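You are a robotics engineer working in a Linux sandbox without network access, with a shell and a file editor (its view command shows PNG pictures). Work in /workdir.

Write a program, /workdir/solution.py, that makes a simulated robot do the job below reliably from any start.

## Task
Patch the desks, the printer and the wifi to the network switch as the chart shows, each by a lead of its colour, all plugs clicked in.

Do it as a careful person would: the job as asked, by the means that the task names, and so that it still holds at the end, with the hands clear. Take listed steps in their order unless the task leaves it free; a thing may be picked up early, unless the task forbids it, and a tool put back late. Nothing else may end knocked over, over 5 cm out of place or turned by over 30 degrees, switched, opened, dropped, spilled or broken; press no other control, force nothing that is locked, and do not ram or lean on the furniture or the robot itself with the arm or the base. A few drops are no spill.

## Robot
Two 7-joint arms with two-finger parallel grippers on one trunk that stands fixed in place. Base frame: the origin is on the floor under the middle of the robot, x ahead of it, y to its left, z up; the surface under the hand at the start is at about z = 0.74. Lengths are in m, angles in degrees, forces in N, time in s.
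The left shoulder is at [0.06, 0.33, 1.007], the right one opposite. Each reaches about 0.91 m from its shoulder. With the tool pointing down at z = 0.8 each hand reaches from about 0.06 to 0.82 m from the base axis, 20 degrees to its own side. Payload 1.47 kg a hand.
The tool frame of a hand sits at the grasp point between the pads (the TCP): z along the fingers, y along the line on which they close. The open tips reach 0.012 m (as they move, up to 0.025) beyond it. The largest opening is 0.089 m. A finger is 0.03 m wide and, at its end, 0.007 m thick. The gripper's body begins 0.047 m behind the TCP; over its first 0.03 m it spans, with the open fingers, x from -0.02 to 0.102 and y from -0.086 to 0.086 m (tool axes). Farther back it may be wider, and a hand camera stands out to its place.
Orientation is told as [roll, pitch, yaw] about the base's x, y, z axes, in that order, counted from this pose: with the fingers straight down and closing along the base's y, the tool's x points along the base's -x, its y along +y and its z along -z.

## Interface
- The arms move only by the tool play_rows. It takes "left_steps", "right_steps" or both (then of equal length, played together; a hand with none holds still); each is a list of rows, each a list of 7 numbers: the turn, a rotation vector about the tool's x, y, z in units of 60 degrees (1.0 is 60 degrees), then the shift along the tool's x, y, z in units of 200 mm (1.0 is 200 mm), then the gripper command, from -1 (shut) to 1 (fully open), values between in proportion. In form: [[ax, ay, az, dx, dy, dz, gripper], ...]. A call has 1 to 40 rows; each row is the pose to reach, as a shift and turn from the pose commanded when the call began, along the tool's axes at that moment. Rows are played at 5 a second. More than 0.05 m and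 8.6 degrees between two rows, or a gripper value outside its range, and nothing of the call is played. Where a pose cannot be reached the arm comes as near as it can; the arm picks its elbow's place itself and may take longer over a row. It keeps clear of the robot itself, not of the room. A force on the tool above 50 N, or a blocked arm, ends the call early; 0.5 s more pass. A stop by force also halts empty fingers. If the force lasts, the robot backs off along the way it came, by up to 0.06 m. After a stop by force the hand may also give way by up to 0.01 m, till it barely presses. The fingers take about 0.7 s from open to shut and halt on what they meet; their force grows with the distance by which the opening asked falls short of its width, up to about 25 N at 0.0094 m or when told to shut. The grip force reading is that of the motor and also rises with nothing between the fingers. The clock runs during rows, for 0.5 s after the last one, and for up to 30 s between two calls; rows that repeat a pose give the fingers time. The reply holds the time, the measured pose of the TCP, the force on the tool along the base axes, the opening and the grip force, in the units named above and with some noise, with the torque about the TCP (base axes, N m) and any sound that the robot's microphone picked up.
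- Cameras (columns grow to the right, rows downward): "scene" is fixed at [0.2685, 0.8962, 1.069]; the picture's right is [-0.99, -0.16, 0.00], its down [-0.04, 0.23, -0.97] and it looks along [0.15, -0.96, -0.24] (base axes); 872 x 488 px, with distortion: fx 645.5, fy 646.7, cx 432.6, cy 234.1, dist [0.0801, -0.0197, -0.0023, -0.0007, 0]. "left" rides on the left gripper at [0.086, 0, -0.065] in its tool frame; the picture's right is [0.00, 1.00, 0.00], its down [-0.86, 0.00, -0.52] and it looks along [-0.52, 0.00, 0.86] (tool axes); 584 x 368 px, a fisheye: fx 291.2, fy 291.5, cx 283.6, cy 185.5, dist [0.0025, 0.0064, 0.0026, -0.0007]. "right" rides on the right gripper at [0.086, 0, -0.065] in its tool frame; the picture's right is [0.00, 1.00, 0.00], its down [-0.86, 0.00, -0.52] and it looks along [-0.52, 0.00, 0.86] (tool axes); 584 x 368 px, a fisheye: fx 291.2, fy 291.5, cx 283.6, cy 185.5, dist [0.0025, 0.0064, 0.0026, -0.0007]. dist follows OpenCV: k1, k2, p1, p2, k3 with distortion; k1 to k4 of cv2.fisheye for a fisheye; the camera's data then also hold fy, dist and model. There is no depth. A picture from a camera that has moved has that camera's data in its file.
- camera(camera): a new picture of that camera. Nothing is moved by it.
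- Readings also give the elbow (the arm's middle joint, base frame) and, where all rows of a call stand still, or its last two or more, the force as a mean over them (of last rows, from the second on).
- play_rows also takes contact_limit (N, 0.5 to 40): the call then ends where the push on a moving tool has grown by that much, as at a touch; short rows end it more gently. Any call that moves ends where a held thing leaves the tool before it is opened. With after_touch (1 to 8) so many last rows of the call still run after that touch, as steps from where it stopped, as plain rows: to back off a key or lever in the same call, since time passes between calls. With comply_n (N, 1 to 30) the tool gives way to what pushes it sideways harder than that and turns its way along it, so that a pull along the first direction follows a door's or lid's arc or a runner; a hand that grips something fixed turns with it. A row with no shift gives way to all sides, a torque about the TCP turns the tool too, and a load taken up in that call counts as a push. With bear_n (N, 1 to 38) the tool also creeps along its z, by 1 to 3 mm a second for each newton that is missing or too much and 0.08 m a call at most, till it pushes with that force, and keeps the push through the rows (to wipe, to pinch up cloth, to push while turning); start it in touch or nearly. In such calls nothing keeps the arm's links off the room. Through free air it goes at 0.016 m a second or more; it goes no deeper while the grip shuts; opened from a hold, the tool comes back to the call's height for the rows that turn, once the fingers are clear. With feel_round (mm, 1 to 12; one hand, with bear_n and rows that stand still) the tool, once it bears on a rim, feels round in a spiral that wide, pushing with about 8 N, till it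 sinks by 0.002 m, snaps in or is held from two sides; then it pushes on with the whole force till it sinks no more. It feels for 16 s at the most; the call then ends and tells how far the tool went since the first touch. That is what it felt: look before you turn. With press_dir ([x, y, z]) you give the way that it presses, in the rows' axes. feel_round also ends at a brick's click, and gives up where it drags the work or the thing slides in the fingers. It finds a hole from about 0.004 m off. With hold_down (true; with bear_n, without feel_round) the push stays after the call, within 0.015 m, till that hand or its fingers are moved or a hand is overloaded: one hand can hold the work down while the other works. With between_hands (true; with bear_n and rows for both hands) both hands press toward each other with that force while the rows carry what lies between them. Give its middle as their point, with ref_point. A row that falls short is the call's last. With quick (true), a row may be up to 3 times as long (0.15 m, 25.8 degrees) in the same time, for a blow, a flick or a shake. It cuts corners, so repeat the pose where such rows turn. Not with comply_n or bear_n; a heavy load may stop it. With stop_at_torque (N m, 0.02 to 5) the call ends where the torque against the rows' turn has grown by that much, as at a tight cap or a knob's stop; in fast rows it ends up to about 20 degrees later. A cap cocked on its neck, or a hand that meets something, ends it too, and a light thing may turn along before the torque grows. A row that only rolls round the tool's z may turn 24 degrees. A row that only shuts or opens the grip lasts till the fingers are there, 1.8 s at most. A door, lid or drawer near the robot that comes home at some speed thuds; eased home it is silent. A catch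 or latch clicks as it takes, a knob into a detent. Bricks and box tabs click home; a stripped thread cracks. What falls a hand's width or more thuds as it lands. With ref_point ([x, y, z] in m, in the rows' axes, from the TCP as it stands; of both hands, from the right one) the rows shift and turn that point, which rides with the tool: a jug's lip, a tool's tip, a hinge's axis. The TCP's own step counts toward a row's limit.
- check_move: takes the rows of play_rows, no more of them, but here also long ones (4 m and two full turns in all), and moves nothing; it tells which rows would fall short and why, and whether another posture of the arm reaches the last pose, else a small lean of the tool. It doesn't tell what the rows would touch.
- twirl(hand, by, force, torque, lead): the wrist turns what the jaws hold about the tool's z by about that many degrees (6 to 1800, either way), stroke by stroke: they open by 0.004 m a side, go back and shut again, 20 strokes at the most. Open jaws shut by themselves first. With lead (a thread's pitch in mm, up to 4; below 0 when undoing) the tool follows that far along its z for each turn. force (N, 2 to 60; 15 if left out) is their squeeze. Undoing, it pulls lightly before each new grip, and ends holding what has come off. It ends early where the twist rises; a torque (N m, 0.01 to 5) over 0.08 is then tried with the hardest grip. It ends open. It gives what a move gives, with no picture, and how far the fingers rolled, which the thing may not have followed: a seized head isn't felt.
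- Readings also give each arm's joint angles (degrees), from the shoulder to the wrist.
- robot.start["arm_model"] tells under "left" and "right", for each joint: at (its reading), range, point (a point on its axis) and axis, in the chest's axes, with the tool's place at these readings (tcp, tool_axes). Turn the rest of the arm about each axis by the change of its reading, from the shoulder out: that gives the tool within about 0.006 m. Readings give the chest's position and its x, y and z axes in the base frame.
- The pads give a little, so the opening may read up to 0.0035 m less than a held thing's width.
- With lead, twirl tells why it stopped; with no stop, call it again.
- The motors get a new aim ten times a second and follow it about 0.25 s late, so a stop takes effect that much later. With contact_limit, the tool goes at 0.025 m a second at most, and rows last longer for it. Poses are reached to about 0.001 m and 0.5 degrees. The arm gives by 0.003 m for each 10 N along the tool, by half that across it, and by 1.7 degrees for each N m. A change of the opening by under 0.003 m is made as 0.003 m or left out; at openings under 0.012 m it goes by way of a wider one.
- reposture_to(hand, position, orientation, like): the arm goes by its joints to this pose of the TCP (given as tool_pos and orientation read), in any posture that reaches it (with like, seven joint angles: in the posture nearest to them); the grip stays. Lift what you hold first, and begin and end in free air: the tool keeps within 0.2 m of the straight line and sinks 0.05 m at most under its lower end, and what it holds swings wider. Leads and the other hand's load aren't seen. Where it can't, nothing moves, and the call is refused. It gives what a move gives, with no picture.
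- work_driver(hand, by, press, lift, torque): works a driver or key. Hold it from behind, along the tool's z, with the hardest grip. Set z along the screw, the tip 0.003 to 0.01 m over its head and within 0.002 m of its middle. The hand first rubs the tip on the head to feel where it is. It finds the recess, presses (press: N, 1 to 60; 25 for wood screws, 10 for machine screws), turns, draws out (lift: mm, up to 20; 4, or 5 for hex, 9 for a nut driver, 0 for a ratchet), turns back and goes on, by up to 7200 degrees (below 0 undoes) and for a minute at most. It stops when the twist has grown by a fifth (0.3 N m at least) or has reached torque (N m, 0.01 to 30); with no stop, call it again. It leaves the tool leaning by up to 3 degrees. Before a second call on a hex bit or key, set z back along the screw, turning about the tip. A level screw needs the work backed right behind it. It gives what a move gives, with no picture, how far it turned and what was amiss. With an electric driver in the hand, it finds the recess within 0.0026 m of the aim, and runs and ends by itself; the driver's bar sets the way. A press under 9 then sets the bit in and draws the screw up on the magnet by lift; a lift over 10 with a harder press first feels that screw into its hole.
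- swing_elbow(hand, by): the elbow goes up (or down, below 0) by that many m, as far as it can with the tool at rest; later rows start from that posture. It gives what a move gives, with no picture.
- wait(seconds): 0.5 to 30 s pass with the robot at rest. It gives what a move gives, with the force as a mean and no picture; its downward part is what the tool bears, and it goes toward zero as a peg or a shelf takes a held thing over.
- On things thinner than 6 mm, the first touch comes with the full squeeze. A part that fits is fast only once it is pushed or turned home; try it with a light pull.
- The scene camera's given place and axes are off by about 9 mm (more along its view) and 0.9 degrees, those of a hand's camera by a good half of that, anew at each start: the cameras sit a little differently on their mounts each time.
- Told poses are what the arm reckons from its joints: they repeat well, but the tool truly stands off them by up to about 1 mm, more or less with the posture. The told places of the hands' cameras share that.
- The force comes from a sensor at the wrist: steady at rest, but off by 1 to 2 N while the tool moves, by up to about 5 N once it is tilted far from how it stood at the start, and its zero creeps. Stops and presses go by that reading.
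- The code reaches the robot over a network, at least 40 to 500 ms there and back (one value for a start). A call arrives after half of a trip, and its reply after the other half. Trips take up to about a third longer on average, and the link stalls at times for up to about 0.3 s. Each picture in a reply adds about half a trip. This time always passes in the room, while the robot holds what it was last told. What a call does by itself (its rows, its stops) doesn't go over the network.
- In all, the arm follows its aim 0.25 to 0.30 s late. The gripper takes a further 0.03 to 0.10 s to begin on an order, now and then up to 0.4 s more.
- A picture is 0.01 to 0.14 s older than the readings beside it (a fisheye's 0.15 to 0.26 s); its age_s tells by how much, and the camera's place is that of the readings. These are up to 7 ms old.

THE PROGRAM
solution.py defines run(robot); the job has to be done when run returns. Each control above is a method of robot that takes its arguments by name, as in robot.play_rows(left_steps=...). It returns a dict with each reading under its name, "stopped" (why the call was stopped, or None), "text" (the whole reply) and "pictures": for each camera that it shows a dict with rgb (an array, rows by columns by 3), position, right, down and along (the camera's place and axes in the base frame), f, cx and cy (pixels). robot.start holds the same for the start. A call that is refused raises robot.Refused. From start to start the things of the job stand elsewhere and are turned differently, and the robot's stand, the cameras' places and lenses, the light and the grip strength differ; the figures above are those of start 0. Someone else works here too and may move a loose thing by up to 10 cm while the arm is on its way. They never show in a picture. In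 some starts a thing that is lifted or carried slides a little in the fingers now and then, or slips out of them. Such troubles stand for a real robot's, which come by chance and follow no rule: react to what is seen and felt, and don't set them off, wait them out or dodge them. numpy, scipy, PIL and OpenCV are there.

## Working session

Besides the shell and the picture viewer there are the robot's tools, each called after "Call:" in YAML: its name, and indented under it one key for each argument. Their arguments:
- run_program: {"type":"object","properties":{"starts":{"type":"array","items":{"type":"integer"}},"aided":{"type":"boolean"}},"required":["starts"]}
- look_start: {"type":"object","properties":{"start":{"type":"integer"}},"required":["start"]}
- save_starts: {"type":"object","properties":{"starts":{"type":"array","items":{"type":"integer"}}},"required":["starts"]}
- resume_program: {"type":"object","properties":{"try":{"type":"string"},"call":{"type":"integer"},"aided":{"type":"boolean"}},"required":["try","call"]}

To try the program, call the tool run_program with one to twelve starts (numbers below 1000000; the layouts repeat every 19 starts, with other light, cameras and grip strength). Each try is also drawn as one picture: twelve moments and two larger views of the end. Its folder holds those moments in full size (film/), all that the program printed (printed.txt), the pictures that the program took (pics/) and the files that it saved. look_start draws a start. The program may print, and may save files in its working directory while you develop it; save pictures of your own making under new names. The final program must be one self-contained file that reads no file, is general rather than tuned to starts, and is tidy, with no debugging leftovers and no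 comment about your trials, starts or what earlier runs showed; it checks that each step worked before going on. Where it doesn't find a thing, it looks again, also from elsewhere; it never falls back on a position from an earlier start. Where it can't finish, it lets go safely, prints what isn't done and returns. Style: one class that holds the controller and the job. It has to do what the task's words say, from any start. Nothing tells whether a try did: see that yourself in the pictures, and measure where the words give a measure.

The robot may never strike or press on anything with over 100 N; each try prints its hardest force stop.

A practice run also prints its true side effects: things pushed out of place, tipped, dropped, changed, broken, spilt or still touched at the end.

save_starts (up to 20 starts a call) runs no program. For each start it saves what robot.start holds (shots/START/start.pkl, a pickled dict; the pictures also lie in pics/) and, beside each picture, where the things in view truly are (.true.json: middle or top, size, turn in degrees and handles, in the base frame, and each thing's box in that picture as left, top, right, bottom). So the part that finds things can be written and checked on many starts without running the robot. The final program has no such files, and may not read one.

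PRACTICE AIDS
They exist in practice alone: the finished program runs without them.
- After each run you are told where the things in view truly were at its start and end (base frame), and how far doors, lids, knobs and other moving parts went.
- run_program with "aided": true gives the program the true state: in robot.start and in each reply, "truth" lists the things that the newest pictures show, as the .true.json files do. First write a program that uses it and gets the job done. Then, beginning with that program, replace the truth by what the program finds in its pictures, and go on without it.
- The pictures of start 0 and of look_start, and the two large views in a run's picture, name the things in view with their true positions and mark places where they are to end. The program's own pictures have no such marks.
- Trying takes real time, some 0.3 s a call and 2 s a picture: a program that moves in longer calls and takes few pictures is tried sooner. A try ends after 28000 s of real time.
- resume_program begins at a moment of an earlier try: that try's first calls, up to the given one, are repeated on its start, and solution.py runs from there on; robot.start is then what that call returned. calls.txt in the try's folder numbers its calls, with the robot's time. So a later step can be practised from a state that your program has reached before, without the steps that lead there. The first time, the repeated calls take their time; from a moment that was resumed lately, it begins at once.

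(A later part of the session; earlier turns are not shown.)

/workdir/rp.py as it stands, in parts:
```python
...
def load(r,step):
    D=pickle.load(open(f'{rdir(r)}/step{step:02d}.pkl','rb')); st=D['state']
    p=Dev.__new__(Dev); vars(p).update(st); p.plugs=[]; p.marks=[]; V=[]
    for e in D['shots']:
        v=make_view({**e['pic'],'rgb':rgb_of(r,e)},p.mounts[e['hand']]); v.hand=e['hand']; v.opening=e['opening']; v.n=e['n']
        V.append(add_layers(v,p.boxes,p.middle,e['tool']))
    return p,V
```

```bash
cd /workdir && cat src/c_leads.py src/z_dev.py; cat rp.py sm.py mp.py
```

```text
# ---------------------------------------------------------------- the bench

def outline_mask(view, corners, margin):
    """The pixels covered by the convex body with these corners."""
    edges = [np.linspace(a, b, 7) for a, b in itertools.combinations(corners, 2)]
    hull = cv2.convexHull(np.int32(project(view, np.concatenate(edges))))
    mask = cv2.fillConvexPoly(np.zeros(view.rgb.shape[:2], np.uint8), hull, 1)
    return cv2.dilate(mask, np.ones((2 * margin + 1,) * 2, np.uint8)) > 0


def add_layers(view, boxes, middle, tool):
    """Note in a view the leads' colours, what the fingers do not hide, and where the boxes are."""
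    rows, columns = np.indices(view.rgb.shape[:2])
    seen = np.hypot(columns - view.middle[0], rows - view.middle[1]) < 0.95 * view.focal[0]
    for side in (1, -1):
        finger = lattice([-0.016, 0.016], side * (view.opening / 2 + np.array([0, 0.012])), [TIP_LENGTH, -0.05])
        link = lattice([-0.016, 0.016], side * (view.opening / 2 + np.array([0, 0.05])), [-0.02, -0.06])
        for part in (finger, link):
            seen &= ~outline_mask(view, tool[:3] + part @ tool_axes(*tool[3:]).T, 6)
    corners = lattice([0, BOX_SIZE[0]], [-BOX_SIZE[1] / 2, BOX_SIZE[1] / 2], [-PORT_HEIGHT, BOX_SIZE[2] - PORT_HEIGHT])
    panel, switch = (outline_mask(view, boxes[kind][:3] + corners, 1) for kind in ("panel", "switch"))
    bench = project(view, middle + lattice(np.arange(-0.33, 0, 0.005), np.arange(-0.42, 0.42, 0.005), [0.0]))
    table = lookup(view.rgb, bench[lookup(np.float32(seen), bench) > 0.9])
    greyness = table.min(1) / (table.max(1) + 1)
    shares = colour_shares(view.rgb, np.median(table[greyness > 0.85 * np.percentile(greyness, 75)], axis=0))
    shares[switch, 0] = (shares[switch, 0] - 0.35).clip(0) * 1.5       # the switch is dark blue itself
    view.shares = shares.astype(np.float32)
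    view.sight = np.dstack([seen, panel | switch]).astype(np.float32)
    view.boxes_middle = middle
    view.boxes_end = (boxes["panel"][1] - boxes["switch"][1] + BOX_SIZE[1]) / 2
    return view


def colours_at(view, points):
    """The leads' colours that a view shows at points, and whether it can see these."""
    pixels = project(view, points)
    sight = lookup(view.sight, pixels)
    clear = (points[..., 0] < view.boxes_middle[0]) | (sight[..., 1] < 0.01)
    aside = view.centre[1] - view.boxes_middle[1]
    if abs(aside) > view.boxes_end:
        clear |= np.sign(aside) * (points[..., 1] - view.boxes_middle[1]) > view.boxes_end - 0.008
    return lookup(view.shares, pixels), clear & (sight[..., 0] > 0.99)


def steep_part(view, points):
    """The indices of the points that a view looks down on steeply."""
    sight = points - view.centre
    return np.flatnonzero(np.hypot(sight[:, 0], sight[:, 1]) < -1.35 * sight[:, 2])


def carve(views, points):
    """How surely each colour of lead is at the points: no view may show bare ground there."""
    filled, count = np.ones(len(points), np.float32), np.zeros(len(points), np.uint8)
    total = np.zeros((len(points), len(COLOURS)), np.float32)
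    live = np.arange(len(points))
    for view in views:
        live = live[filled[live] > 0.05]
        steep = live[steep_part(view, points[live])]
        for part in np.array_split(steep, len(steep) // 100000 + 1) if len(steep) else ():
            colours, seen = colours_at(view, points[part])
            part, colours = part[seen], colours[seen]
            filled[part] = np.minimum(filled[part], ((colours.sum(-1) - 0.15) / 0.35).clip(0, 1))
            total[part] += colours
            count[part] += 1
    total *= (filled * (count >= 2) / (total.sum(-1) + 1e-6))[:, None]
    return total


def ghosts(views, points, colours):
    """Which carved points are mere crossings of sight lines: in every view a lower lead lies behind them."""
    ghostly = np.ones(len(points), bool)
    for view in views:
        part = steep_part(view, points)
        if len(part):
            part = part[colours_at(view, points[part])[1]]
            columns, rows = np.int32(project(view, points[part]).round()).T
            shown = view.shares[rows, columns].argmax(-1)
            solid = colours[part, shown] > 0.3
            lowest = np.full(view.rgb.shape[:2], np.inf, np.float32)
            np.minimum.at(lowest, (rows[solid], columns[solid]), points[part[solid], 2])
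            ghostly[part] &= cv2.erode(lowest, np.ones((3, 3), np.uint8))[rows, columns] < points[part, 2] - 0.017
    return ghostly


def map_bench(views, middle):
    """The leads over the table, as a grid of x, y, height and colour."""
    low, cell, shape = middle + [-0.40, -0.45, 0.0025], np.array([0.002, 0.002, 0.004]), (250, 450, 15)
    points = np.float32(low) + np.float32(cell) * np.indices(shape, np.float32).reshape(3, -1).T
    colours = carve(views, points)
    carved = np.flatnonzero(colours.sum(-1) > 0.05)
    colours[carved[ghosts(views, points[carved], colours[carved])]] = 0
    grid = colours.reshape(*shape, len(COLOURS))
    return SimpleNamespace(low=low, cell=cell, grid=grid, filled=grid.sum(-1), plans=grid.max(2), views=views)


def filled_at(bench, points):
    """How surely any lead is at each of the points."""
    places = np.moveaxis((points - bench.low) / bench.cell, -1, 0)
    return map_coordinates(bench.filled, places, order=1, mode="grid-constant")


def plan_at(bench, plan, points):
    """A plan of the bench, read under points."""
    return lookup(plan, ((points[..., :2] - bench.low[:2]) / bench.cell[:2])[..., ::-1])


# ---------------------------------------------------------------- plugs

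def plug_axes(poses):
    """A plug's forward, left and up; a pose is its body's middle and its roll, pitch and heading."""
    return Rotation.from_euler("xyz", poses[..., 3:], degrees=True).as_matrix()


@functools.cache
def plug_probes():
    """Spots on the edges of a plug's body, the edges' ways, and weighted spots along its middle."""
    spots, runs = [], []
    for run, count in enumerate((6, 4, 2)):
        for signs in itertools.product((-1.0, 1.0), repeat=2):
            spots += [np.insert(signs, run, along) for along in np.linspace(-0.75, 0.75, count)]
            runs += [np.eye(3)[run]] * count
    body = lattice([-0.008, 0, 0.008], [-0.003, 0.003], [0.0])
    boot = lattice([-0.018, -0.022, -0.026, -0.030], [0.0], [0.0])
    nose = lattice([0.019, 0.022], [-0.003, 0.003], [0.0])
    return np.array(spots), np.array(runs), np.vstack([body, boot, nose]), np.repeat([1 / 6, 1 / 4, -1 / 4], [6, 4, 4])


def plug_scores(views, colour, poses):
    """How well plugs at these poses fill a colour's outlines in the views, up to 1."""
    spots, runs, core, core_weights = plug_probes()
    outward = spots * (1 - runs)
    bands = np.resize([0.002, 0.0008], len(spots))[:, None]
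    axes, centres = plug_axes(poses), poses[:, None, :3]
    total, weight = 0.0, 0.0
    for view in views:
        camera = (view.centre - centres) @ axes
        on_outline = (outward * camera > BODY / 2).sum(-1) == 1
        normal = np.cross(runs, camera)
        normal *= (np.sign((normal * outward).sum(-1)) / (np.linalg.norm(normal, axis=-1) + 1e-9))[..., None]
        local = np.concatenate([spots * BODY / 2 - bands * normal, spots * BODY / 2 + bands * normal,
                                np.broadcast_to(core, (len(poses), *core.shape))], axis=1)
        colours, seen = colours_at(view, centres + local @ axes.transpose(0, 2, 1))
        inside, outside, middle = np.split((2.5 * colours[..., colour] - 0.8).clip(0, 1), [len(spots), 2 * len(spots)], axis=1)
        contrast = ((inside - outside) * on_outline).sum(1) / np.maximum(on_outline.sum(1), 1)
        usable = seen.all(1) * (0.1 / np.linalg.norm(view.centre - centres[:, 0], axis=1)) ** 2
        total, weight = total + usable * (0.6 * contrast + 0.2 * middle @ core_weights), weight + usable
    return total / (weight + 1e-9)


def fit_plug(views, colour, pose, spread, rounds):
    """Refine a plug's pose by drawing poses around the best ones, in the nearest views that show it."""
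    around = pose[:3] + lattice([-0.02, 0.02], [-0.02, 0.02], [0.0])
    views = sorted(views, key=lambda view: np.linalg.norm(view.centre - pose[:3]) - 0.2 * colours_at(view, around)[1].mean())[:4]
    draw = np.random.default_rng(0)
    spread = spread * np.array([0.002, 0.002, 0.002, 0, 5, 7])
    for _ in range(rounds):
        poses = pose + spread * draw.standard_normal((72, 6))
        poses[0] = pose
        poses[:, 2] = np.maximum(poses[:, 2], TABLE_Z - 0.0005 + np.abs(plug_axes(poses)[:, 2]) @ BODY / 2)
        best = poses[np.argsort(-plug_scores(views, colour, poses))[:9]]
        pose, spread = best.mean(0), 0.35 * spread + 0.75 * best.std(0)
    return SimpleNamespace(colour=colour, pose=pose, score=plug_scores(views, colour, pose[None])[0])


def overlap(plug, other):
    """Whether two poses are too close for two plugs."""
    return np.all(np.abs((other[:3] - plug[:3]) @ plug_axes(plug * [1, 1, 1, 0, 1, 1])) < [0.028, 0.011, 0.012])


def find_plugs(bench, colour, count, seated):
    """The likeliest loose plugs of a colour, at most so many, given the seated plugs' poses."""
    offsets = lattice(*[bench.cell[0] * np.arange(-15, 16)] * 2)
    headings = np.arange(-180, 180, 15)
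    layers = np.ascontiguousarray(bench.grid[:, :, 1::2, colour])
    matches, levels = [], []
    for heading in headings:
        along, across = offsets @ direction(heading)[:2], np.abs(offsets @ direction(heading + 90)[:2])
        parts = (((np.abs(along) < 0.012) & (across < 0.0065), 1.0), ((along < -0.014) & (across < 0.0022), 0.25),
                 ((along > 0.016) & (along < 0.026) & (across < 0.0065), -0.4),
                 ((np.abs(along) < 0.022) & (np.abs(across - 0.011) < 0.002), -0.3))
        match = cv2.filter2D(layers, -1, sum(weight * part / part.sum() for part, weight in parts).reshape(31, 31))
        matches.append(match.max(-1))
        levels.append(np.uint8(1 + 2 * match.argmax(-1)))
    matches = np.array(matches)
    rough = []
    while len(rough) < 4 * count + 4 and matches.max() > 0.45:
        turn, i, j = np.unravel_index(matches.argmax(), matches.shape)
        matches[np.abs(wrap(headings - headings[turn])) < 50, max(i - 5, 0):i + 6, max(j - 5, 0):j + 7] = 0
        pose = np.array([*(bench.low + bench.cell * [i, j, levels[turn][i, j]]), 0, 0, headings[turn]])
        if not any(overlap(other, pose) for other in seated):
            rough.append(fit_plug(bench.views, colour, pose, 1.0, 2))
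    plugs = []
    for plug in sorted(rough, key=lambda plug: -plug.score):
        if len(plugs) <= count and not any(overlap(other.pose, plug.pose) for other in plugs):
            plug = fit_plug(bench.views, colour, plug.pose, 0.7, 4)
            if plug.score > 0.35 and not any(overlap(other, plug.pose) for other in seated + [p.pose for p in plugs]):
                plugs.append(plug)
    return sorted(plugs, key=lambda plug: -plug.score)[:count]


# ---------------------------------------------------------------- cords

def trace_cord(bench, plug):
    """Follow a cord from its plug to about its middle, keeping many guesses.

    Gives, for the last few steps, the guesses' paths, headings and costs.
    """
    plan = np.maximum(bench.plans[..., plug.colour], 0.5 * bench.plans.max(-1))
    plan = cv2.GaussianBlur(plan, (0, 0), 0.7) * 1.15
    turns = np.array([0, 6, -6, 14, -14, 25, -25, 40, -40, 60, -60])
    paths = (plug.pose[:3] - BOOT_END * plug_axes(plug.pose)[:, 0])[None, None, :2]
    headings, costs = np.array([plug.pose[5] + 180]), np.zeros(1)
    half = round(CORD_LENGTH / 2 / CORD_STEP)
    guesses = []
    for step in range(half + 2):
        parents = np.repeat(np.arange(len(costs)), len(turns))
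        headings = (headings[:, None] + turns).ravel()
        strides = CORD_STEP * np.column_stack([np.cos(np.radians(headings)), np.sin(np.radians(headings))])
        ends = paths[parents, -1] + strides
        shown = (plan_at(bench, plan, ends) + plan_at(bench, plan, ends - strides / 2)) / 2
        stiffness = 0.8 if step < half - 9 else 0.2
        costs = (costs[:, None] + stiffness * (turns / 30) ** 2).ravel() + 1 - shown.clip(0, 1)
        order = np.argsort(costs)
        cells = np.column_stack([ends / 0.003, headings / 20]).round()[order] @ [1e6, 1e3, 1]
        kept = order[np.sort(np.unique(cells, return_index=True)[1])[:400]]
        paths, headings, costs = np.concatenate([paths[parents[kept]], ends[kept, None]], axis=1), headings[kept], costs[kept]
        if step >= half - 3:
            guesses += zip(paths[:200], headings, costs + 0.3 * (half - step))
    return guesses


def join_cords(first, second):
    """The cost of two traces being the halves of one cord, and the two halves."""
    (ends, headings, costs), (other_ends, other_headings, other_costs) = (
        map(np.array, zip(*[(path[-1], heading, cost) for path, heading, cost in guesses])) for guesses in (first, second))
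    gaps = np.hypot(ends[:, None, 0] - other_ends[:, 0], ends[:, None, 1] - other_ends[:, 1])
    total = costs[:, None] + other_costs + gaps / 0.004 + 2 * (1 + np.cos(np.radians(headings[:, None] - other_headings)))
    i, j = np.unravel_index(total.argmin(), total.shape)
    return total[i, j], first[i][0], second[j][0]


def pair_plugs(bench, plugs, complete):
    """Note in each plug of a colour its half of the cord and, where that is clear, its partner."""
    traces = [trace_cord(bench, plug) for plug in plugs]
    joins = {(i, j): join_cords(traces[i], traces[j]) for i, j in itertools.combinations(range(len(plugs)), 2)}
    lone = 40.0 if complete else 14.0

    def best_pairs(left):
        if len(left) < 2:
            return lone * len(left), []
        cost, pairs = best_pairs(left[1:])
        options = [(cost + lone, pairs)]
        for other in left[1:]:
            cost, pairs = best_pairs([k for k in left[1:] if k != other])
            options.append((cost + min(joins[left[0], other][0], 60), [(left[0], other), *pairs]))
        return min(options)

    for plug, guesses in zip(plugs, traces):
        plug.partner, plug.cord = None, min(guesses, key=lambda guess: guess[2])[0]
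    for i, j in best_pairs(list(range(len(plugs))))[1]:
        plugs[i].partner, plugs[j].partner = plugs[j], plugs[i]
        if joins[i, j][0] < 28:
            plugs[i].cord, plugs[j].cord = joins[i, j][1:]
    return joins


# ================= development hooks (not in the final file)
import sys, os, time, pickle, traceback
np.set_printoptions(precision=4, suppress=True, linewidth=200)
PAL = np.array([[255,120,40],[40,200,40],[0,220,255],[40,40,255]], np.float32)
def draw(bench, plugs=(), marks=(), k=2, title=''):
    im = cv2.resize(np.clip(bench.plans @ PAL, 0, 255).astype(np.uint8), None, fx=k, fy=k, interpolation=cv2.INTER_LINEAR)
    px = lambda p: np.int32(((np.asarray(p)[..., :2] - bench.low[:2]) / bench.cell[:2] + 0.5)[..., ::-1] * k * 8)
    for p in plugs:
        if hasattr(p, 'cord'):
            for q in px(p.cord): cv2.circle(im, tuple(int(v) for v in q), 6, (255,255,255), -1, cv2.LINE_AA, 3)
        c = np.array([[-1,-1,0],[1,-1,0],[1.9,0,0],[1,1,0],[-1,1,0]]) * BODY / 2
        cv2.polylines(im, [px(p.pose[:3] + c @ plug_axes(p.pose * [1,1,1,0,1,1]).T)], True, (255,255,255), 1, cv2.LINE_AA, 3)
    for m in marks: cv2.polylines(im, [px(np.array([q[:2] for q in m]))], False, (255,0,255), 1, cv2.LINE_AA, 3)
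    im = im[::-1, ::-1].copy()
    for p in plugs:
        if hasattr(p, 'score'):
            u = px(p.pose[:3]) // 8; cv2.putText(im, f'{p.score*100:.0f}', (int(im.shape[1]-u[0]-8), int(im.shape[0]-u[1]-26)), 0, 0.4, (200,200,200), 1)
    cv2.putText(im, title, (4, 16), 0, 0.55, (255,255,255), 1)
    return im
def short(v):
    if isinstance(v, SimpleNamespace):
        if hasattr(v, 'grid'): return 'B'
        return '{' + ' '.join(f'{k}={short(x)}' for k, x in vars(v).items() if k not in ('cord', 'partner', 'job')) + '}'
    if isinstance(v, np.ndarray): return '[' + ' '.join(f'{x:.4f}' if i < 3 else f'{x:.1f}' for i, x in enumerate(v.ravel())) + ']'
    if isinstance(v, (tuple, list)): return '(' + ', '.join(map(short, v)) + ')'
    if isinstance(v, (float, np.floating)): return f'{v:.4f}'
    return str(v)
class Spy:
    def __init__(s, robot): s.r = robot; s.start = robot.start; s.n = 0; s.t0 = time.time(); s.Refused = robot.Refused; s.pic = None
    def play_rows(s, **kw):
        s.n += 1; L = s.r.play_rows(**kw)
        ex = [l[:150] for l in L['text'].split('\n') if not l.startswith(('left_','right_','chest','clock','left joints','right joints','truth','stops so far'))]
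        hs = [h for h in HANDS if h + '_steps' in kw]
        if len(hs) == 1 or ex:
            h = hs[0]
            print(f"      #{s.n} t={L['clock']} {h[0]} n={len(kw[h+'_steps'])} cl={kw.get('contact_limit')} p={L[h+'_tool_pos']} o={L[h+'_orientation']} F={L[h+'_ft_force']} w={L[h+'_opening']}", *ex)
        return L
    def camera(s, **kw):
        s.n += 1; L = s.r.camera(**kw); s.pic = L['pictures'][kw['camera']]; return L
class Dev(Patcher):
    step = -1; shots = []; plugs = []; marks = []; bench = None
    def look(s, hand):
        v = super().look(hand)
        s.shots.append(dict(n=s.robot.n, hand=hand, tool=s.measured(hand), opening=v.opening, png=cv2.imencode('.png', np.uint8(v.rgb))[1], pic={k: x for k, x in s.robot.pic.items() if k != 'rgb'}))
        return v
    def survey(s, attempt):
        s.flush(); s.step += 1; s.shots = []; s.plugs = []; s.marks = []; s.bench = None
        s.state = pickle.dumps(dict(call=s.robot.n, boxes=s.boxes, mounts=s.mounts, middle=s.middle, jobs=s.jobs, failures=s.failures, pose=s.pose, opening=s.opening))
        print(f"== step {s.step} call {s.robot.n} t={s.reply['clock']} real={time.time()-s.robot.t0:.0f} cpu={time.process_time():.0f} seated={sum(len(j.seated) for j in s.jobs)}")
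        s.bench = super().survey(attempt); s.flush()
        if s.step >= int(open('/workdir/limit.txt').read()): raise KeyError('limit')
        print('  seated fill', [round(float(filled_at(s.bench, s.seated_pose(j, k)[:3] + lattice([-0.008, -0.004, 0.0], [-0.003, 0.003], [-0.002, 0.002])).mean()), 2) for j in s.jobs for k in j.seated])
        return s.bench
    def flush(s):
        if s.bench is not None:
            pickle.dump(dict(state=pickle.loads(s.state), shots=s.shots), open(f'step{s.step:02d}.pkl', 'wb'))
            cv2.imwrite(f'map{s.step:02d}.png', draw(s.bench, s.plugs, s.marks, title=f"{os.path.basename(os.getcwd())} step {s.step}"))
    def find_leads(s, bench, colour):
        r = super().find_leads(bench, colour); s.plugs += r + [p.partner for p in r if p.partner is not None and p.partner.job is not None]; return r
    def advance(s, bench, plug, job, kind):
        s.marks.append([plug.pose, s.port(job, kind)]); s.flush(); return super().advance(bench, plug, job, kind)
    def plan_pull(s, bench, plug):
        r = super().plan_pull(bench, plug)
        if r: s.marks.append([r.pose, r.end])
        return r
def _log(name, args=False):
    f = getattr(Dev, name)
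    def g(s, *a, **k):
        if args: print(f'  > {name}', *map(short, a))
        r = f(s, *a, **k); print(f'  < {name}', short(r)); return r
    setattr(Dev, name, g)
for _n in ('advance', 'pick', 'push_home', 'take', 'put_down'): _log(_n, True)
for _n in ('find_boxes', 'find_jobs', 'plan_pull', 'plan_spot', 'insert'): _log(_n)
_pp = pair_plugs
def pair_plugs(bench, plugs, complete):
    j = _pp(bench, plugs, complete)
    if plugs: print('  pairs', COLOURS[plugs[0].colour], complete, ' '.join(f"{a}{b}{'*' if plugs[a].partner is plugs[b] else ''}:{v[0]:.0f}" for (a, b), v in sorted(j.items(), key=lambda e: e[1][0])[:6]), [round(float(getattr(p, 'score', 9)), 2) for p in plugs])
    return j
def run(robot):
    real = sys.stdout; sys.stdout = open('out.txt', 'w', buffering=1); p = Dev(Spy(robot))
    try:
        if os.path.exists('/workdir/resume.pkl') and robot.start['clock'] > 0:
            st = pickle.load(open('/workdir/resume.pkl', 'rb'))[int(os.getcwd().split('start')[-1])]; p.robot.n = st.pop('call'); vars(p).update(st); p.find_boxes = p.find_jobs = lambda: True
        p.run()
    except Exception: traceback.print_exc(file=sys.stdout)
    p.flush()
    m = f"END steps={p.step} seated={sum(len(j.seated) for j in p.jobs)} t={p.reply['clock']} real={time.time()-p.robot.t0:.0f} cpu={time.process_time():.0f}"
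    print(m); print(m, file=real); sys.stdout = real
import subprocess; subprocess.run('cat /workdir/src/[a-z]_*.py > /workdir/tmp/dev.py',shell=True)
exec(open('/workdir/tmp/dev.py').read())
import json,glob
def tile(ims,cols,name='/workdir/tmp/a.png'):
    H=max(i.shape[0] for i in ims); W=max(i.shape[1] for i in ims)
    ims=[np.pad(i,((0,H+2-i.shape[0]),(0,W+2-i.shape[1]),(0,0)),constant_values=90) for i in ims]
    while len(ims)%cols: ims.append(ims[0]*0)
    cv2.imwrite(name,np.vstack([np.hstack(ims[k:k+cols]) for k in range(0,len(ims),cols)]))
def rdir(r): return '/workdir/runs/'+(r if 'start' in r else r.replace('_','_start'))
def pics(r,hand): return sorted(glob.glob(f'{rdir(r)}/pics/*_{hand}.png'))
def rdpic(f):
    d=json.load(open(f[:-3]+'json')); d['rgb']=cv2.imread(f)[:,:,::-1]; return d
def rgb_of(r,e):
    if 'png' in e: return cv2.imdecode(e['png'],1)
    for f in pics(r,e['hand']):
        if np.allclose(json.load(open(f[:-3]+'json'))['position'],e['pic']['position'],atol=6e-5) and abs(json.load(open(f[:-3]+'json'))['age_s']-e['pic']['age_s'])<1e-3: return rdpic(f)['rgb']
def load(r,step):
    D=pickle.load(open(f'{rdir(r)}/step{step:02d}.pkl','rb')); st=D['state']
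    p=Dev.__new__(Dev); vars(p).update(st); p.plugs=[]; p.marks=[]; V=[]
    for e in D['shots']:
        v=make_view({**e['pic'],'rgb':rgb_of(r,e)},p.mounts[e['hand']]); v.hand=e['hand']; v.opening=e['opening']; v.n=e['n']
        V.append(add_layers(v,p.boxes,p.middle,e['tool']))
    return p,V
import sys,re
# sm.py run [a:b]  one line per step
for arg in sys.argv[1:]:
    r,*rg=arg.split(':'); T=open('/workdir/runs/'+r.replace('_','_start')+'/out.txt').read(); print('#####',r)
    S=T.split('== step ')[1:]
    if rg: S=S[int(rg[0] or 0):int(rg[1]) if rg[1] else None]
    for s in S:
        k=s.split()[0]; o=[k,'s'+re.search(r'seated=(\d+)',s)[1]]
        m=re.search(r'seated fill \[(.*)\]',s)
        if m and m[1] and min(map(float,m[1].split(',')))<0.6: o.append('FILL%.2f'%min(map(float,m[1].split(','))))
        o+=['miss:'+c[0] for c in re.findall(r'pairs (\w+) False',s)]
        m=re.search(r'> advance B \{colour=(\d) pose=\[(\S+) (\S+) (\S+) \S+ (\S+) (\S+)\] score=(\S{4}).*panel.: (\d).*\} (\w+)',s)
        if m: o.append(f"{'BGYR'[int(m[1])]}{m[8]}{m[9][0]} ({float(m[2]):.3f},{float(m[3]):.3f},{float(m[4])*1000-740:.0f}) h{float(m[6]):.0f} {m[7]}")
        for l in s.split('\n'):
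            if m:=re.search(r'> pick.*hand=(\w).* flip=(\S+)',l): o.append('pick'+m[1].upper()+('F' if m[2]!='0' else ''))
            if m:=re.search(r'< plan_pull (None|\{hand=(\w)\w+ pose=\[(\S+) (\S+).*cost=(\S{3}).*end=\[(\S+) (\S+))',l): o.append('PULL'+('None' if m[1]=='None' else f'{m[2].upper()}({float(m[3]):.2f},{float(m[4]):.2f})>({float(m[6]):.2f},{float(m[7]):.2f})c{m[5]}'))
            if m:=re.search(r'< take (\S+)',l): o.append(f'w{float(m[1])*1000:.1f}')
            if '< pick None' in l: o.append('NOPICK')
            if m:=re.search(r'< (push_home|insert) False',l): o.append('NO'+m[1])
            if '< insert True' in l: o.append('ok')
            if m:=re.search(r'< plan_spot \[(\S+) (\S+)',l): o.append(f'spot({float(m[1]):.2f},{float(m[2]):.2f})')
            if 'stopped' in l and 'cl=4' in l: o.append('snag')
            elif 'stopped' in l and 'cl=3' not in l: o.append('STOP['+l.split('stopped')[1][:60]+']')
            elif 'stopped' in l and 'as much as' not in l: o.append('STOP['+l.split('stopped')[1][:60]+']')
            if m:=re.search(r'heard: (\w+)',l):
                if m[1]!='snap': o.append(m[1].upper())
            if 'short' in l or 'could not' in l: o.append('SHORT')
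            if 'Error' in l or l.startswith('END'): o.append(l[:80])
        print(' '.join(o))
import sys,cv2,numpy as np,glob
# mp.py cols scale run:step,step ... -> tmp/a.png
cols=int(sys.argv[1]); sc=float(sys.argv[2]); ims=[]
for a in sys.argv[3:]:
    r,st=a.split(':'); r=r.replace('_','_start') if 'start' not in r else r
    fs=sorted(glob.glob(f'/workdir/runs/{r}/map*.png'))
    for k in st.split(','):
        if '-' in k[1:]: a_,b_=k.split('-'); sel=fs[int(a_):int(b_)+1]
        else: sel=[fs[int(k)]]
        ims+=[cv2.resize(cv2.imread(f),None,fx=sc,fy=sc,interpolation=cv2.INTER_AREA) for f in sel]
ims=[np.pad(i,((0,2),(0,2),(0,0)),constant_values=90) for i in ims]
while len(ims)%cols: ims.append(ims[0]*0)
cv2.imwrite('/workdir/tmp/a.png',np.vstack([np.hstack(ims[k:k+cols]) for k in range(0,len(ims),cols)]))
```

```bash
cd /workdir && python3 sm.py 011_0:0:14 011_3:0:12 011_5:0:12 011_8:0:12 011_11:0:12 011_14:0:14 | cut -c1-220; grep -h "blocked\|short" runs/011_start*/out.txt | cut -c1-420 | head -14
```

```text
##### 011_0
0 s0 B2p (0.408,0.107,6) h11 0.73 pickL w14.8 snag
1 s0 G4s (0.432,-0.077,7) h-46 0.69 pickR w14.4 ok
2 s1 G4p (0.498,-0.071,6) h44 0.68 PULLR(0.47,-0.10)>(0.43,-0.12)c0.2 w4.3
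3 s1 G4p (0.500,-0.081,6) h52 0.67 PULLR(0.48,-0.11)>(0.44,-0.12)c0.4 w3.9
4 s1 G4p (0.462,-0.068,6) h73 0.70 pickL w14.4 ok
5 s2 B2p (0.407,0.116,10) h14 0.76 pickL w14.8 ok
6 s3 B2s (0.452,0.070,7) h-38 0.71 PULLL(0.42,0.09)>(0.37,0.13)c0.2 w4.3 THUD
7 s3 B2s (0.421,0.086,6) h-63 0.74 pickR w14.8 ok
8 s4 G5p (0.522,0.134,6) h-22 0.59 PULLL(0.47,0.12)>(0.44,0.08)c2.1 w4.3 snag
9 s4 G5p (0.523,0.135,6) h-22 0.58 PULLL(0.47,0.11)>(0.45,0.06)c2.8 w4.3 snag
10 s4 G5p (0.522,0.134,6) h-23 0.59 PULLL(0.47,0.11)>(0.45,0.06)c2.6 w4.3 snag
11 s4 G5p (0.522,0.135,6) h-22 0.71 STOP[ in row 8 (right hand): the arm was blocked (forearm on some] STOP[ in row 5 (right hand): the arm was blocked (forearm on some] PULLL(0.47,0.10)>(0.44,0.08)c4.4 w3.9 snag
12 s4 G5p (0.522,0.135,6) h-22 0.74 STOP[ in row 7 (right hand): the arm was blocked (forearm on some] STOP[ in row 3 (right hand): the arm was blocked (forearm on some] STOP[ in row 3 (right hand): the arm was blocked; 
13 s4 FILL0.00 miss:b miss:g STOP[ in row 6 (right hand): the arm was blocked (forearm on some] STOP[ in row 2 (right hand): the arm was blocked (forearm on some] STOP[ in row 2 (right hand): the arm was blocked (forearm
##### 011_3
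0 s0 G3p (0.582,0.196,6) h-6 0.70 pickL w14.4 ok
1 s1 G3s (0.622,0.145,6) h-2 0.65 PULLL(0.56,0.15)>(0.52,0.16)c0.6 w4.6
2 s1 G3s (0.606,0.132,7) h-21 0.67 PULLL(0.55,0.15)>(0.47,0.18)c0.5 w4.6
3 s1 G3s (0.555,0.115,6) h-45 0.71 pickL w14.4 ok
4 s2 G5p (0.559,-0.059,6) h-20 0.64 pickL w14.4 ok
5 s3 G5s (0.534,-0.056,8) h-57 0.64 pickR w14.4 STOP[ in row 4 (right hand): the arm was blocked (forearm on some] ok
6 s4 B1s (0.587,0.068,8) h6 0.68 PULLL(0.42,0.05)>(0.30,-0.06)c1.7 w4.2
7 s4 miss:b B1p (0.584,-0.141,7) h4 0.74 pickL w14.8 ok
8 s5 B1s (0.539,-0.064,7) h-58 0.70 PULLR(0.45,0.12)>(0.41,0.12)c1.6 w4.2 snag
9 s5 B1s (0.532,-0.065,7) h-64 0.70 PULLR(0.44,0.12)>(0.40,0.12)c2.2 w4.6 snag
10 s5 B1s (0.529,-0.064,8) h-67 0.68 PULLR(0.45,0.10)>(0.39,0.10)c2.5 w4.2 snag
11 s5 B1s (0.516,-0.068,7) h-70 0.71 pickR w14.8 ok
##### 011_5
0 s0 G3p (0.566,0.241,6) h-7 0.72 SHORT pickL w14.4 ok
1 s1 G3s (0.615,0.180,6) h-17 0.66 SHORT PULLL(0.58,0.19)>(0.54,0.22)c0.3 w0.0
2 s1 G3s (0.615,0.180,6) h-18 0.65 SHORT PULLL(0.55,0.20)>(0.46,0.23)c0.4 w4.3
3 s1 G3s (0.543,0.131,16) h-55 0.69 SHORT pickR w14.4 ok
4 s2 B1s (0.565,0.123,6) h13 0.72 pickL w14.4 ok
5 s3 B1p (0.622,0.175,7) h14 0.68 SHORT PULLL(0.58,0.17)>(0.54,0.16)c0.2 w4.3
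6 s3 B1p (0.589,0.186,6) h32 0.68 SHORT pickL w14.4 ok
7 s4 miss:r G5s (0.579,-0.033,8) h-4 0.67 SHORT pickR STOP[ in row 9 (right hand): the arm was blocked (forearm on some] NOPICK
8 s4 miss:r G5s (0.579,-0.034,6) h-4 0.66 SHORT pickR STOP[ in row 9 (right hand): the arm was blocked (forearm on some] NOPICK
9 s4 G5p (0.582,0.007,7) h-2 0.67 SHORT PULLL(0.53,0.01)>(0.47,0.01)c0.3 w4.3
10 s4 miss:r G5s (0.537,-0.028,7) h3 0.68 SHORT pickR STOP[ in row 1 (right hand): the arm was blocked (forearm on some] STOP[ in row 5 (right hand): the arm was blocked (forearm on some] w0.0 NOPICK
11 s4 miss:r G5s (0.537,-0.028,7) h3 0.68 SHORT pickR STOP[ in row 1 (right hand): the arm was blocked (forearm on some] STOP[ in row 5 (right hand): the arm was blocked (forearm on some] w0.0 NOPICK
##### 011_8
0 s0 G5p (0.486,0.160,6) h8 0.69 SHORT SHORT SHORT pickL w14.4 ok
1 s1 G5s (0.519,0.111,6) h1 0.66 pickR w14.4 ok
2 s2 G4s (0.411,-0.056,7) h-27 0.67 pickR w14.4 ok
3 s3 G4p (0.515,-0.009,6) h14 0.55 PULLR(0.43,-0.03)>(0.27,-0.02)c1.1 w4.0
4 s3 G4p (0.442,-0.007,28) h0 0.65 PULLR(0.40,-0.01)>(0.30,-0.01)c0.4 w4.3
5 s3 G4p (0.490,-0.058,7) h-18 0.65 THUD pickL w14.8 ok
6 s4 Y6s (0.472,0.245,6) h-0 0.82 pickL w14.8 snag ok
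7 s5 Y6p (0.405,0.164,19) h83 0.76 PULLL(0.40,0.10)>(0.28,-0.01)c2.9 w4.3
8 s5 Y6p (0.418,0.169,17) h66 0.77 THUD PULLL(0.39,0.11)>(0.28,-0.00)c0.9 w4.3
9 s5 Y6p (0.399,0.147,22) h56 0.72 THUD STOP[ in row 5 (right hand): the arm was blocked (forearm on some] PULLL(0.36,0.07)>(0.26,-0.02)c0.8 w4.3
10 s5 Y6p (0.275,0.068,7) h86 0.77 STOP[ in row 8 (right hand): the arm was blocked (forearm on some] STOP[ in row 4 (right hand): the arm was blocked (forearm on some] STOP[ in row 3 (right hand): the arm was blocked (f
11 s6 FILL0.00 G4s (0.538,-0.101,41) h89 0.40 SHORT SHORT STOP[ in row 3 (right hand): the arm was blocked (forearm on some] STOP[ in row 4 (right hand): the arm was blocked; the commanded p] PULLR(0.45,-0.04)>(0.29,-0.0
##### 011_11
0 s0 B2p (0.410,0.115,6) h-25 0.73 pickL w14.3 ok
1 s1 B2s (0.402,0.081,7) h-59 0.75 pickR w14.3 ok
2 s2 G5s (0.423,-0.100,7) h-0 0.60 pickR w14.3 ok
3 s3 G5p (0.522,-0.032,7) h4 0.57 PULLR(0.42,-0.03)>(0.29,-0.04)c0.9 w4.5
4 s3 G5p (0.436,0.003,7) h42 0.49 PULLR(0.41,-0.02)>(0.36,-0.06)c0.2 w4.5
5 s3 G5p (0.414,-0.003,7) h53 0.62 pickL w14.3 ok
6 s4 R7s (0.506,0.049,6) h8 0.71 pickR w14.3 ok
7 s5 R7p (0.526,0.147,6) h44 0.69 PULLL(0.47,0.08)>(0.44,0.03)c3.0 w4.5
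8 s5 R7p (0.524,0.126,7) h38 0.58 PULLL(0.48,0.08)>(0.45,0.05)c1.0 w4.5
9 s5 R7p (0.526,0.142,6) h42 0.67 STOP[ in row 9 (right hand): the arm was blocked (forearm on some] PULLL(0.48,0.08)>(0.45,0.01)c1.9 w4.5
10 s5 R7p (0.524,0.111,6) h31 0.70 STOP[ in row 8 (right hand): the arm was blocked (forearm on some] STOP[ in row 5 (right hand): the arm was blocked (forearm on some] PULLL(0.47,0.07)>(0.44,0.05)c1.8 w4.5
11 s5 FILL0.58 R7p (0.524,0.132,6) h34 0.46 STOP[ in row 7 (right hand): the arm was blocked (forearm on some] STOP[ in row 2 (right hand): the arm was blocked; the commanded p] STOP[ in row 2 (right hand): the arm was b
##### 011_14
0 s0 G5s (0.438,-0.087,6) h17 0.73 pickR w14.4 ok
1 s1 G5p (0.471,-0.009,7) h23 0.67 PULLR(0.42,-0.03)>(0.38,-0.07)c0.4 w4.3
2 s1 G5p (0.450,-0.014,7) h45 0.70 pickL w14.8 ok
3 s2 G4p (0.452,0.196,6) h-5 0.68 pickL w14.4 snag ok
4 s3 G4s (0.523,0.130,6) h-1 0.51 PULLL(0.38,0.15)>(0.22,0.16)c1.7 w4.3 snag
5 s3 G4s (0.443,0.148,6) h-8 0.63 pickR w14.4 NOpush_home NOinsert spot(0.41,-0.07)
6 s3 G4s (0.410,-0.064,6) h-47 0.69 pickR w14.4 ok
7 s4 B2p (0.470,0.117,6) h2 0.47 PULLL(0.38,0.12)>(0.31,0.14)c0.7 w4.3
8 s4 Y6s (0.489,0.238,6) h4 0.78 pickL w14.4 SHORT SHORT SHORT SHORT SHORT SHORT NOinsert spot(0.45,0.23)
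9 s4 Y6s (0.454,0.191,6) h-22 0.79 pickR w14.4 ok
10 s5 Y6p (0.407,0.112,17) h82 0.73 PULLL(0.39,-0.01)>(0.38,-0.05)c2.8 w4.0
11 s5 Y6p (0.380,0.074,17) h94 0.77 PULLL(0.38,-0.04)>(0.25,-0.12)c1.3 w4.3 SHORT
12 s5 Y6p (0.334,0.036,11) h105 0.74 pickL w13.0 spot(0.35,-0.09)
13 s5 Y6p (0.469,-0.080,10) h58 0.74 pickL w15.1 snag NOinsert spot(0.39,-0.13) SHORT
  > advance B {colour=0 pose=[0.4080 0.1073 0.7464 0.0 -0.0 11.4] score=0.7362 blocked=False} {colour=0 ports={'panel': 2, 'switch': 4} seated=set()} panel
  > pick B {colour=0 pose=[0.4080 0.1073 0.7464 0.0 -0.0 11.4] score=0.7362 blocked=False} {hand=left flip=0 pose=[0.3958 0.1048 0.7669 0.0 0.0 11.4] opening=0.0280 back=0.0125 depth=0.0040 direct=True cost=0.4008}
  > advance B {colour=1 pose=[0.4322 -0.0766 0.7466 0.0 0.8 -46.2] score=0.6934 blocked=False} {colour=1 ports={'panel': 4, 'switch': 6} seated=set()} switch
  > pick B {colour=1 pose=[0.4322 -0.0766 0.7466 0.0 0.8 -46.2] score=0.6934 blocked=False} {hand=right flip=0 pose=[0.4263 -0.0705 0.7671 0.0 0.0 -46.2] opening=0.0280 back=0.0085 depth=0.0040 direct=True cost=-0.0986}
  > advance B {colour=0 pose=[0.4074 0.1160 0.7495 0.0 -2.0 13.9] score=0.7659 blocked=False} {colour=0 ports={'panel': 2, 'switch': 4} seated=set()} panel
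  > pick B {colour=0 pose=[0.4074 0.1160 0.7495 0.0 -2.0 13.9] score=0.7659 blocked=False} {hand=left flip=0 pose=[0.3953 0.1130 0.7700 0.0 0.0 13.9] opening=0.0280 back=0.0125 depth=0.0040 direct=True cost=0.3743}
  > advance B {colour=1 pose=[0.5225 0.1343 0.7459 0.0 -0.9 -22.4] score=0.5921 blocked=True} {colour=1 ports={'panel': 5, 'switch': 3} seated=set()} panel
  > advance B {colour=1 pose=[0.5226 0.1346 0.7457 0.0 -0.7 -21.7] score=0.5871 blocked=True} {colour=1 ports={'panel': 5, 'switch': 3} seated=set()} panel
  > advance B {colour=1 pose=[0.5225 0.1343 0.7459 0.0 -0.0 -23.1] score=0.5969 blocked=True} {colour=1 ports={'panel': 5, 'switch': 3} seated=set()} panel
      #328 t=551.8 l n=13 cl=None p=[0.5116, 0.263, 0.9087] o=[-0.4, 7.4, 37.8] F=[0.9, -1.3, -0.2] w=0.0144 the right forearm leant on something, up to 35 N stopped in row 8 (right hand): the arm was blocked (forearm on something outside); the commanded pose is now the measured one
      #334 t=557.4 l n=6 cl=None p=[0.4719, 0.1966, 0.945] o=[0.1, 17.0, 0.0] F=[0.8, -2.6, -0.8] w=0.0144 the right forearm leant on something, up to 45 N stopped in row 5 (right hand): the arm was blocked (forearm on something outside); the commanded pose is now the measured one
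  > advance B {colour=1 pose=[0.5223 0.1348 0.7458 0.0 -0.6 -22.5] score=0.7130 blocked=True} {colour=1 ports={'panel': 5, 'switch': 3} seated=set()} panel
      #353 t=595.1 l n=13 cl=None p=[0.5044, 0.2323, 0.901] o=[-0.3, 5.7, 46.5] F=[1.2, -1.1, -0.4] w=0.0144 the right forearm leant on something, up to 25 N stopped in row 7 (right hand): the arm was blocked (forearm on something outside); the commanded pose is now the measured one
      #359 t=600.2 l n=6 cl=None p=[0.4496, 0.2632, 0.9654] o=[0.3, 1.1, -0.5] F=[-0.2, -2.7, 0.4] w=0.014 the right forearm leant on something, up to 39 N stopped in row 3 (right hand): the arm was blocked (forearm on something outside); the commanded pose is now the measured one
```

View /workdir/start0/pics/000_scene.png

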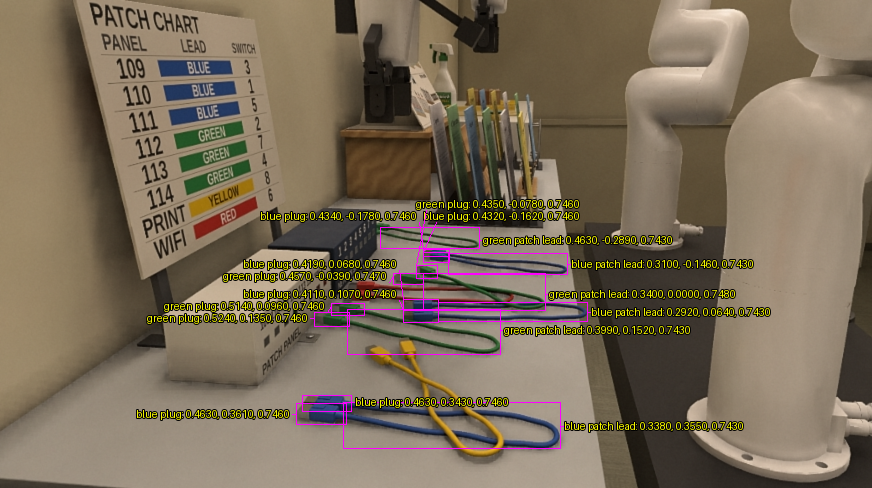

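```bash
cd /workdir && ls runs/011_start0 | grep -v "map\|step" ; ls runs/011_start0/film; head -5 runs/011_start0/calls.txt; sed -n 326,330p runs/011_start0/calls.txt | cut -c1-300; grep -h "short\|could not" runs/011_start5/out.txt | cut -c1-420 | head -4;  grep -h "short\|could not" runs/011_start8/out.txt | cut -c1-420 | head -4; grep -h "short\|could not" runs/011_start14/out.txt | cut -c1-420 | head -7; python3 -c "
import pickle
s=pickle.load(open('shots/0/start.pkl','rb'))
print(s.keys()); import pprint; pprint.pprint(s['arm_model'],width=200)"
```

```text
calls.txt
film
film.png
out.txt
pics
printed.txt
solution.py
00_0s.png
01_35s.png
02_94s.png
03_135s.png
04_196s.png
05_326s.png
06_451s.png
07_704s.png
08_827s.png
09_970s.png
10_1202s.png
11_1394s.png
1 1.9 s play_rows
2 2.1 s camera
3 2.5 s camera
4 4.7 s play_rows
5 4.9 s camera
326 544.5 s play_rows
327 548.7 s play_rows
328 551.8 s play_rows
329 552.0 s camera
330 552.4 s camera
      #29 t=30.8 l n=6 cl=None p=[0.5773, 0.2299, 0.9395] o=[0.2, 20.1, 0.3] F=[0.1, 0.2, 0.2] w=0.0137 right hand out of reach, approached as far as the arm can: row 4 (row 4: joint 1 at its end (1 is at the shoulder); short by 0.007 m and 1.0 degrees)
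      #63 t=80.0 l n=6 cl=None p=[0.5772, 0.2303, 0.9397] o=[0.1, 20.0, -0.2] F=[-0.1, 0.1, -0.2] w=0.0137 right hand out of reach, approached as far as the arm can: row 4 (row 4: joint 1 at its end (1 is at the shoulder); short by 0.006 m and 1.0 degrees)
      #83 t=108.3 l n=6 cl=None p=[0.5771, 0.23, 0.9402] o=[-0.2, 19.8, 0.0] F=[-0.4, 0.2, 0.3] w=0.0137 right hand out of reach, approached as far as the arm can: row 4 (row 4: joint 1 at its end (1 is at the shoulder); short by 0.006 m and 1.0 degrees)
      #108 t=145.1 l n=6 cl=None p=[0.5771, 0.2299, 0.9388] o=[0.1, 20.2, 0.0] F=[0.1, 0.0, 0.3] w=0.0144 right hand out of reach, approached as far as the arm can: row 4 (row 4: joint 1 at its end (1 is at the shoulder); short by 0.006 m and 1.0 degrees)
      #22 t=22.9 l n=9 cl=None p=[0.3802, 0.2546, 1.0655] o=[0.2, -31.2, 0.5] F=[-0.1, -0.2, -0.2] w=0.014 left hand out of reach, approached as far as the arm can: row 4 (row 4: joint 1, 7 at its end (1 is at the shoulder); short by 0.012 m and 2.0 degrees
      #23 t=24.6 l n=9 cl=None p=[0.3986, 0.2743, 1.0531] o=[0.4, -26.2, 1.2] F=[0.0, 0.0, -0.3] w=0.014 left hand out of reach, approached as far as the arm can: row 1 (row 1: joint 1, 7 at its end (1 is at the shoulder); short by 0.011 m and 2.0 degrees
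      #26 t=26.0 l n=8 cl=None p=[0.4061, 0.2845, 1.0401] o=[0.9, -22.9, 1.7] F=[-0.1, 0.2, -0.3] w=0.014 left hand out of reach, approached as far as the arm can: row 1 (row 1: joint 1, 7 at its end (1 is at the shoulder); short by 0.021 m and 4.0 degrees
      #35 t=33.3 l n=7 cl=None p=[0.2971, 0.2637, 0.9558] o=[0.7, 7.1, 1.0] F=[0.1, 0.3, 0.0] w=0.014 left hand out of reach, approached as far as the arm can: row 2 (row 2: joint 1, 7 at its end (1 is at the shoulder); short by 0.039 m and 1.0 degrees
      #301 t=528.2 l n=20 cl=4 p=[0.4864, -0.1012, 0.8568] o=[-0.1, 0.1, 0.6] F=[-0.5, 0.5, 0.4] w=0.0144 left hand out of reach, approached as far as the arm can: row 18 (row 18: joint 1 at its end (1 is at the shoulder); short by 0.005 m and 0.0 degrees)
      #302 t=529.2 l n=2 cl=4 p=[0.4864, -0.1011, 0.857] o=[-0.1, 0.1, 0.6] F=[-0.4, 0.4, 0.4] w=0.0144 left hand out of reach, approached as far as the arm can: row 1 (row 1: joint 1 at its end (1 is at the shoulder); short by 0.019 m and 0.0 degrees)
      #303 t=530.2 l n=5 cl=4 p=[0.4864, -0.1011, 0.8569] o=[-0.1, 0.1, 0.6] F=[-0.5, 0.4, 0.4] w=0.0144 left hand out of reach, approached as far as the arm can: row 1 (row 1: joint 1 at its end (1 is at the shoulder); short by 0.018 m and 0.0 degrees)
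      #304 t=531.4 l n=20 cl=3 p=[0.4858, -0.1031, 0.8546] o=[-0.6, 0.1, 0.6] F=[-0.7, 0.5, 0.2] w=0.0144 left hand out of reach, approached as far as the arm can: row 2 (row 2: joint 1 at its end (1 is at the shoulder); short by 0.005 m and 0.0 degrees)
      #305 t=532.5 l n=6 cl=3 p=[0.4865, -0.1042, 0.8534] o=[-0.6, 0.0, 0.6] F=[-0.4, 0.4, 0.2] w=0.0144 left hand out of reach, approached as far as the arm can: row 2 (row 2: joint 1 at its end (1 is at the shoulder); short by 0.005 m and 0.0 degrees)
      #306 t=533.5 l n=5 cl=4 p=[0.4863, -0.1041, 0.8535] o=[-0.6, 0.0, 0.6] F=[-0.3, 0.4, 0.3] w=0.0144 left hand out of reach, approached as far as the arm can: row 1 (row 1: joint 1 at its end (1 is at the shoulder); short by 0.016 m and 0.0 degrees)
      #388 t=705.3 l n=8 cl=4 p=[0.2617, -0.1154, 0.7983] o=[-0.1, 0.2, 87.8] F=[-0.3, 0.2, 0.3] w=0.0043 left hand out of reach, approached as far as the arm can: row 8 (row 8: joint 1 at its end (1 is at the shoulder); short by 0.015 m and 0.0 degrees)
dict_keys(['stopped', 'text', 'clock', 'left_tool_pos', 'left_orientation', 'left_ft_force', 'left_wrist_torque', 'left_opening', 'left_finger_force', 'left_joint angles', 'left_elbow', 'right_tool_pos', 'right_orientation', 'right_ft_force', 'right_wrist_torque', 'right_opening', 'right_finger_force', 'right_joint angles', 'right_elbow', 'chest position', 'chest axes', 'pictures', 'arm_model'])
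{'left': {'at': [39.94, -11.6, -13.15, 120.42, -2.81, 70.96, -152.07],
          'axis': [[0.0, 0.0, -1.0], [0.6419, 0.7668, 0.0], [0.1541, -0.129, -0.9796], [0.4543, 0.8897, -0.0457], [-0.8347, 0.443, 0.3272], [0.469, 0.8832, 0.0006], [0.0006, -0.001, 1.0]],
          'point': [[0.06, 0.33, 0.0], [0.06, 0.33, 0.0], [0.0148, 0.3678, 0.287], [0.0609, 0.3448, 0.2973], [0.3709, 0.1845, 0.2584], [0.3709, 0.1845, 0.2584], [0.438, 0.149, 0.1613]],
          'range': [[-175.0, 175.0], [-116.0, 118.0], [-175.0, 175.0], [-3.0, 181.0], [-175.0, 175.0], [-95.0, 178.0], [-175.0, 175.0]],
          'slides': [False, False, False, False, False, False, False],
          'tcp': [0.4379, 0.1491, 0.0115],
          'tool_axes': [[-1.0, 0.0006, 0.0006], [0.0006, 1.0, 0.001], [-0.0006, 0.001, -1.0]]},
 'right': {'at': [63.09, -31.45, -24.81, 121.81, -12.7, 87.32, -137.86],
           'axis': [[0.0, 0.0, 1.0], [-0.8917, 0.4526, 0.0], [-0.2361, -0.4652, 0.8531], [-0.6474, 0.73, 0.2189], [0.7402, 0.6707, -0.0473], [-0.6715, 0.741, -0.0008], [0.0001, -0.0009, -1.0]],
           'point': [[0.06, -0.33, 0.0], [0.06, -0.33, 0.0], [-0.0092, -0.4663, 0.25], [0.0289, -0.44, 0.2748], [0.2964, -0.2205, 0.3342], [0.2964, -0.2205, 0.3342], [0.3528, -0.1696, 0.2371]],
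           'range': [[-175.0, 175.0], [-116.0, 118.0], [-175.0, 175.0], [-3.0, 181.0], [-175.0, 175.0], [-95.0, 178.0], [-175.0, 175.0]],
           'slides': [False, False, False, False, False, False, False],
           'tcp': [0.3528, -0.1697, 0.0873],
           'tool_axes': [[-1.0, -0.0006, -0.0001], [-0.0006, 1.0, -0.0009], [0.0001, -0.0009, -1.0]]}}
```

```bash
cd /workdir && python3 -c "
import cv2,glob,numpy as np
fs=sorted(glob.glob('runs/011_start0/film/*.png'))+sorted(glob.glob('runs/011_start0/film/*.jpg'))
print(fs)
ims=[cv2.imread(f) for f in fs[:12]]
print(ims[0].shape)
ims=[cv2.resize(i,None,fx=0.6,fy=0.6,interpolation=cv2.INTER_AREA) for i in ims[:6]]
cv2.imwrite('tmp/a.png',np.vstack([np.hstack(ims[k:k+3]) for k in (0,3)]))"
```

```text
['runs/011_start0/film/00_0s.png', 'runs/011_start0/film/01_35s.png', 'runs/011_start0/film/02_94s.png', 'runs/011_start0/film/03_135s.png', 'runs/011_start0/film/04_196s.png', 'runs/011_start0/film/05_326s.png', 'runs/011_start0/film/06_451s.png', 'runs/011_start0/film/07_704s.png', 'runs/011_start0/film/08_827s.png', 'runs/011_start0/film/09_970s.png', 'runs/011_start0/film/10_1202s.png', 'runs/011_start0/film/11_1394s.png']
(400, 640, 3)
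```

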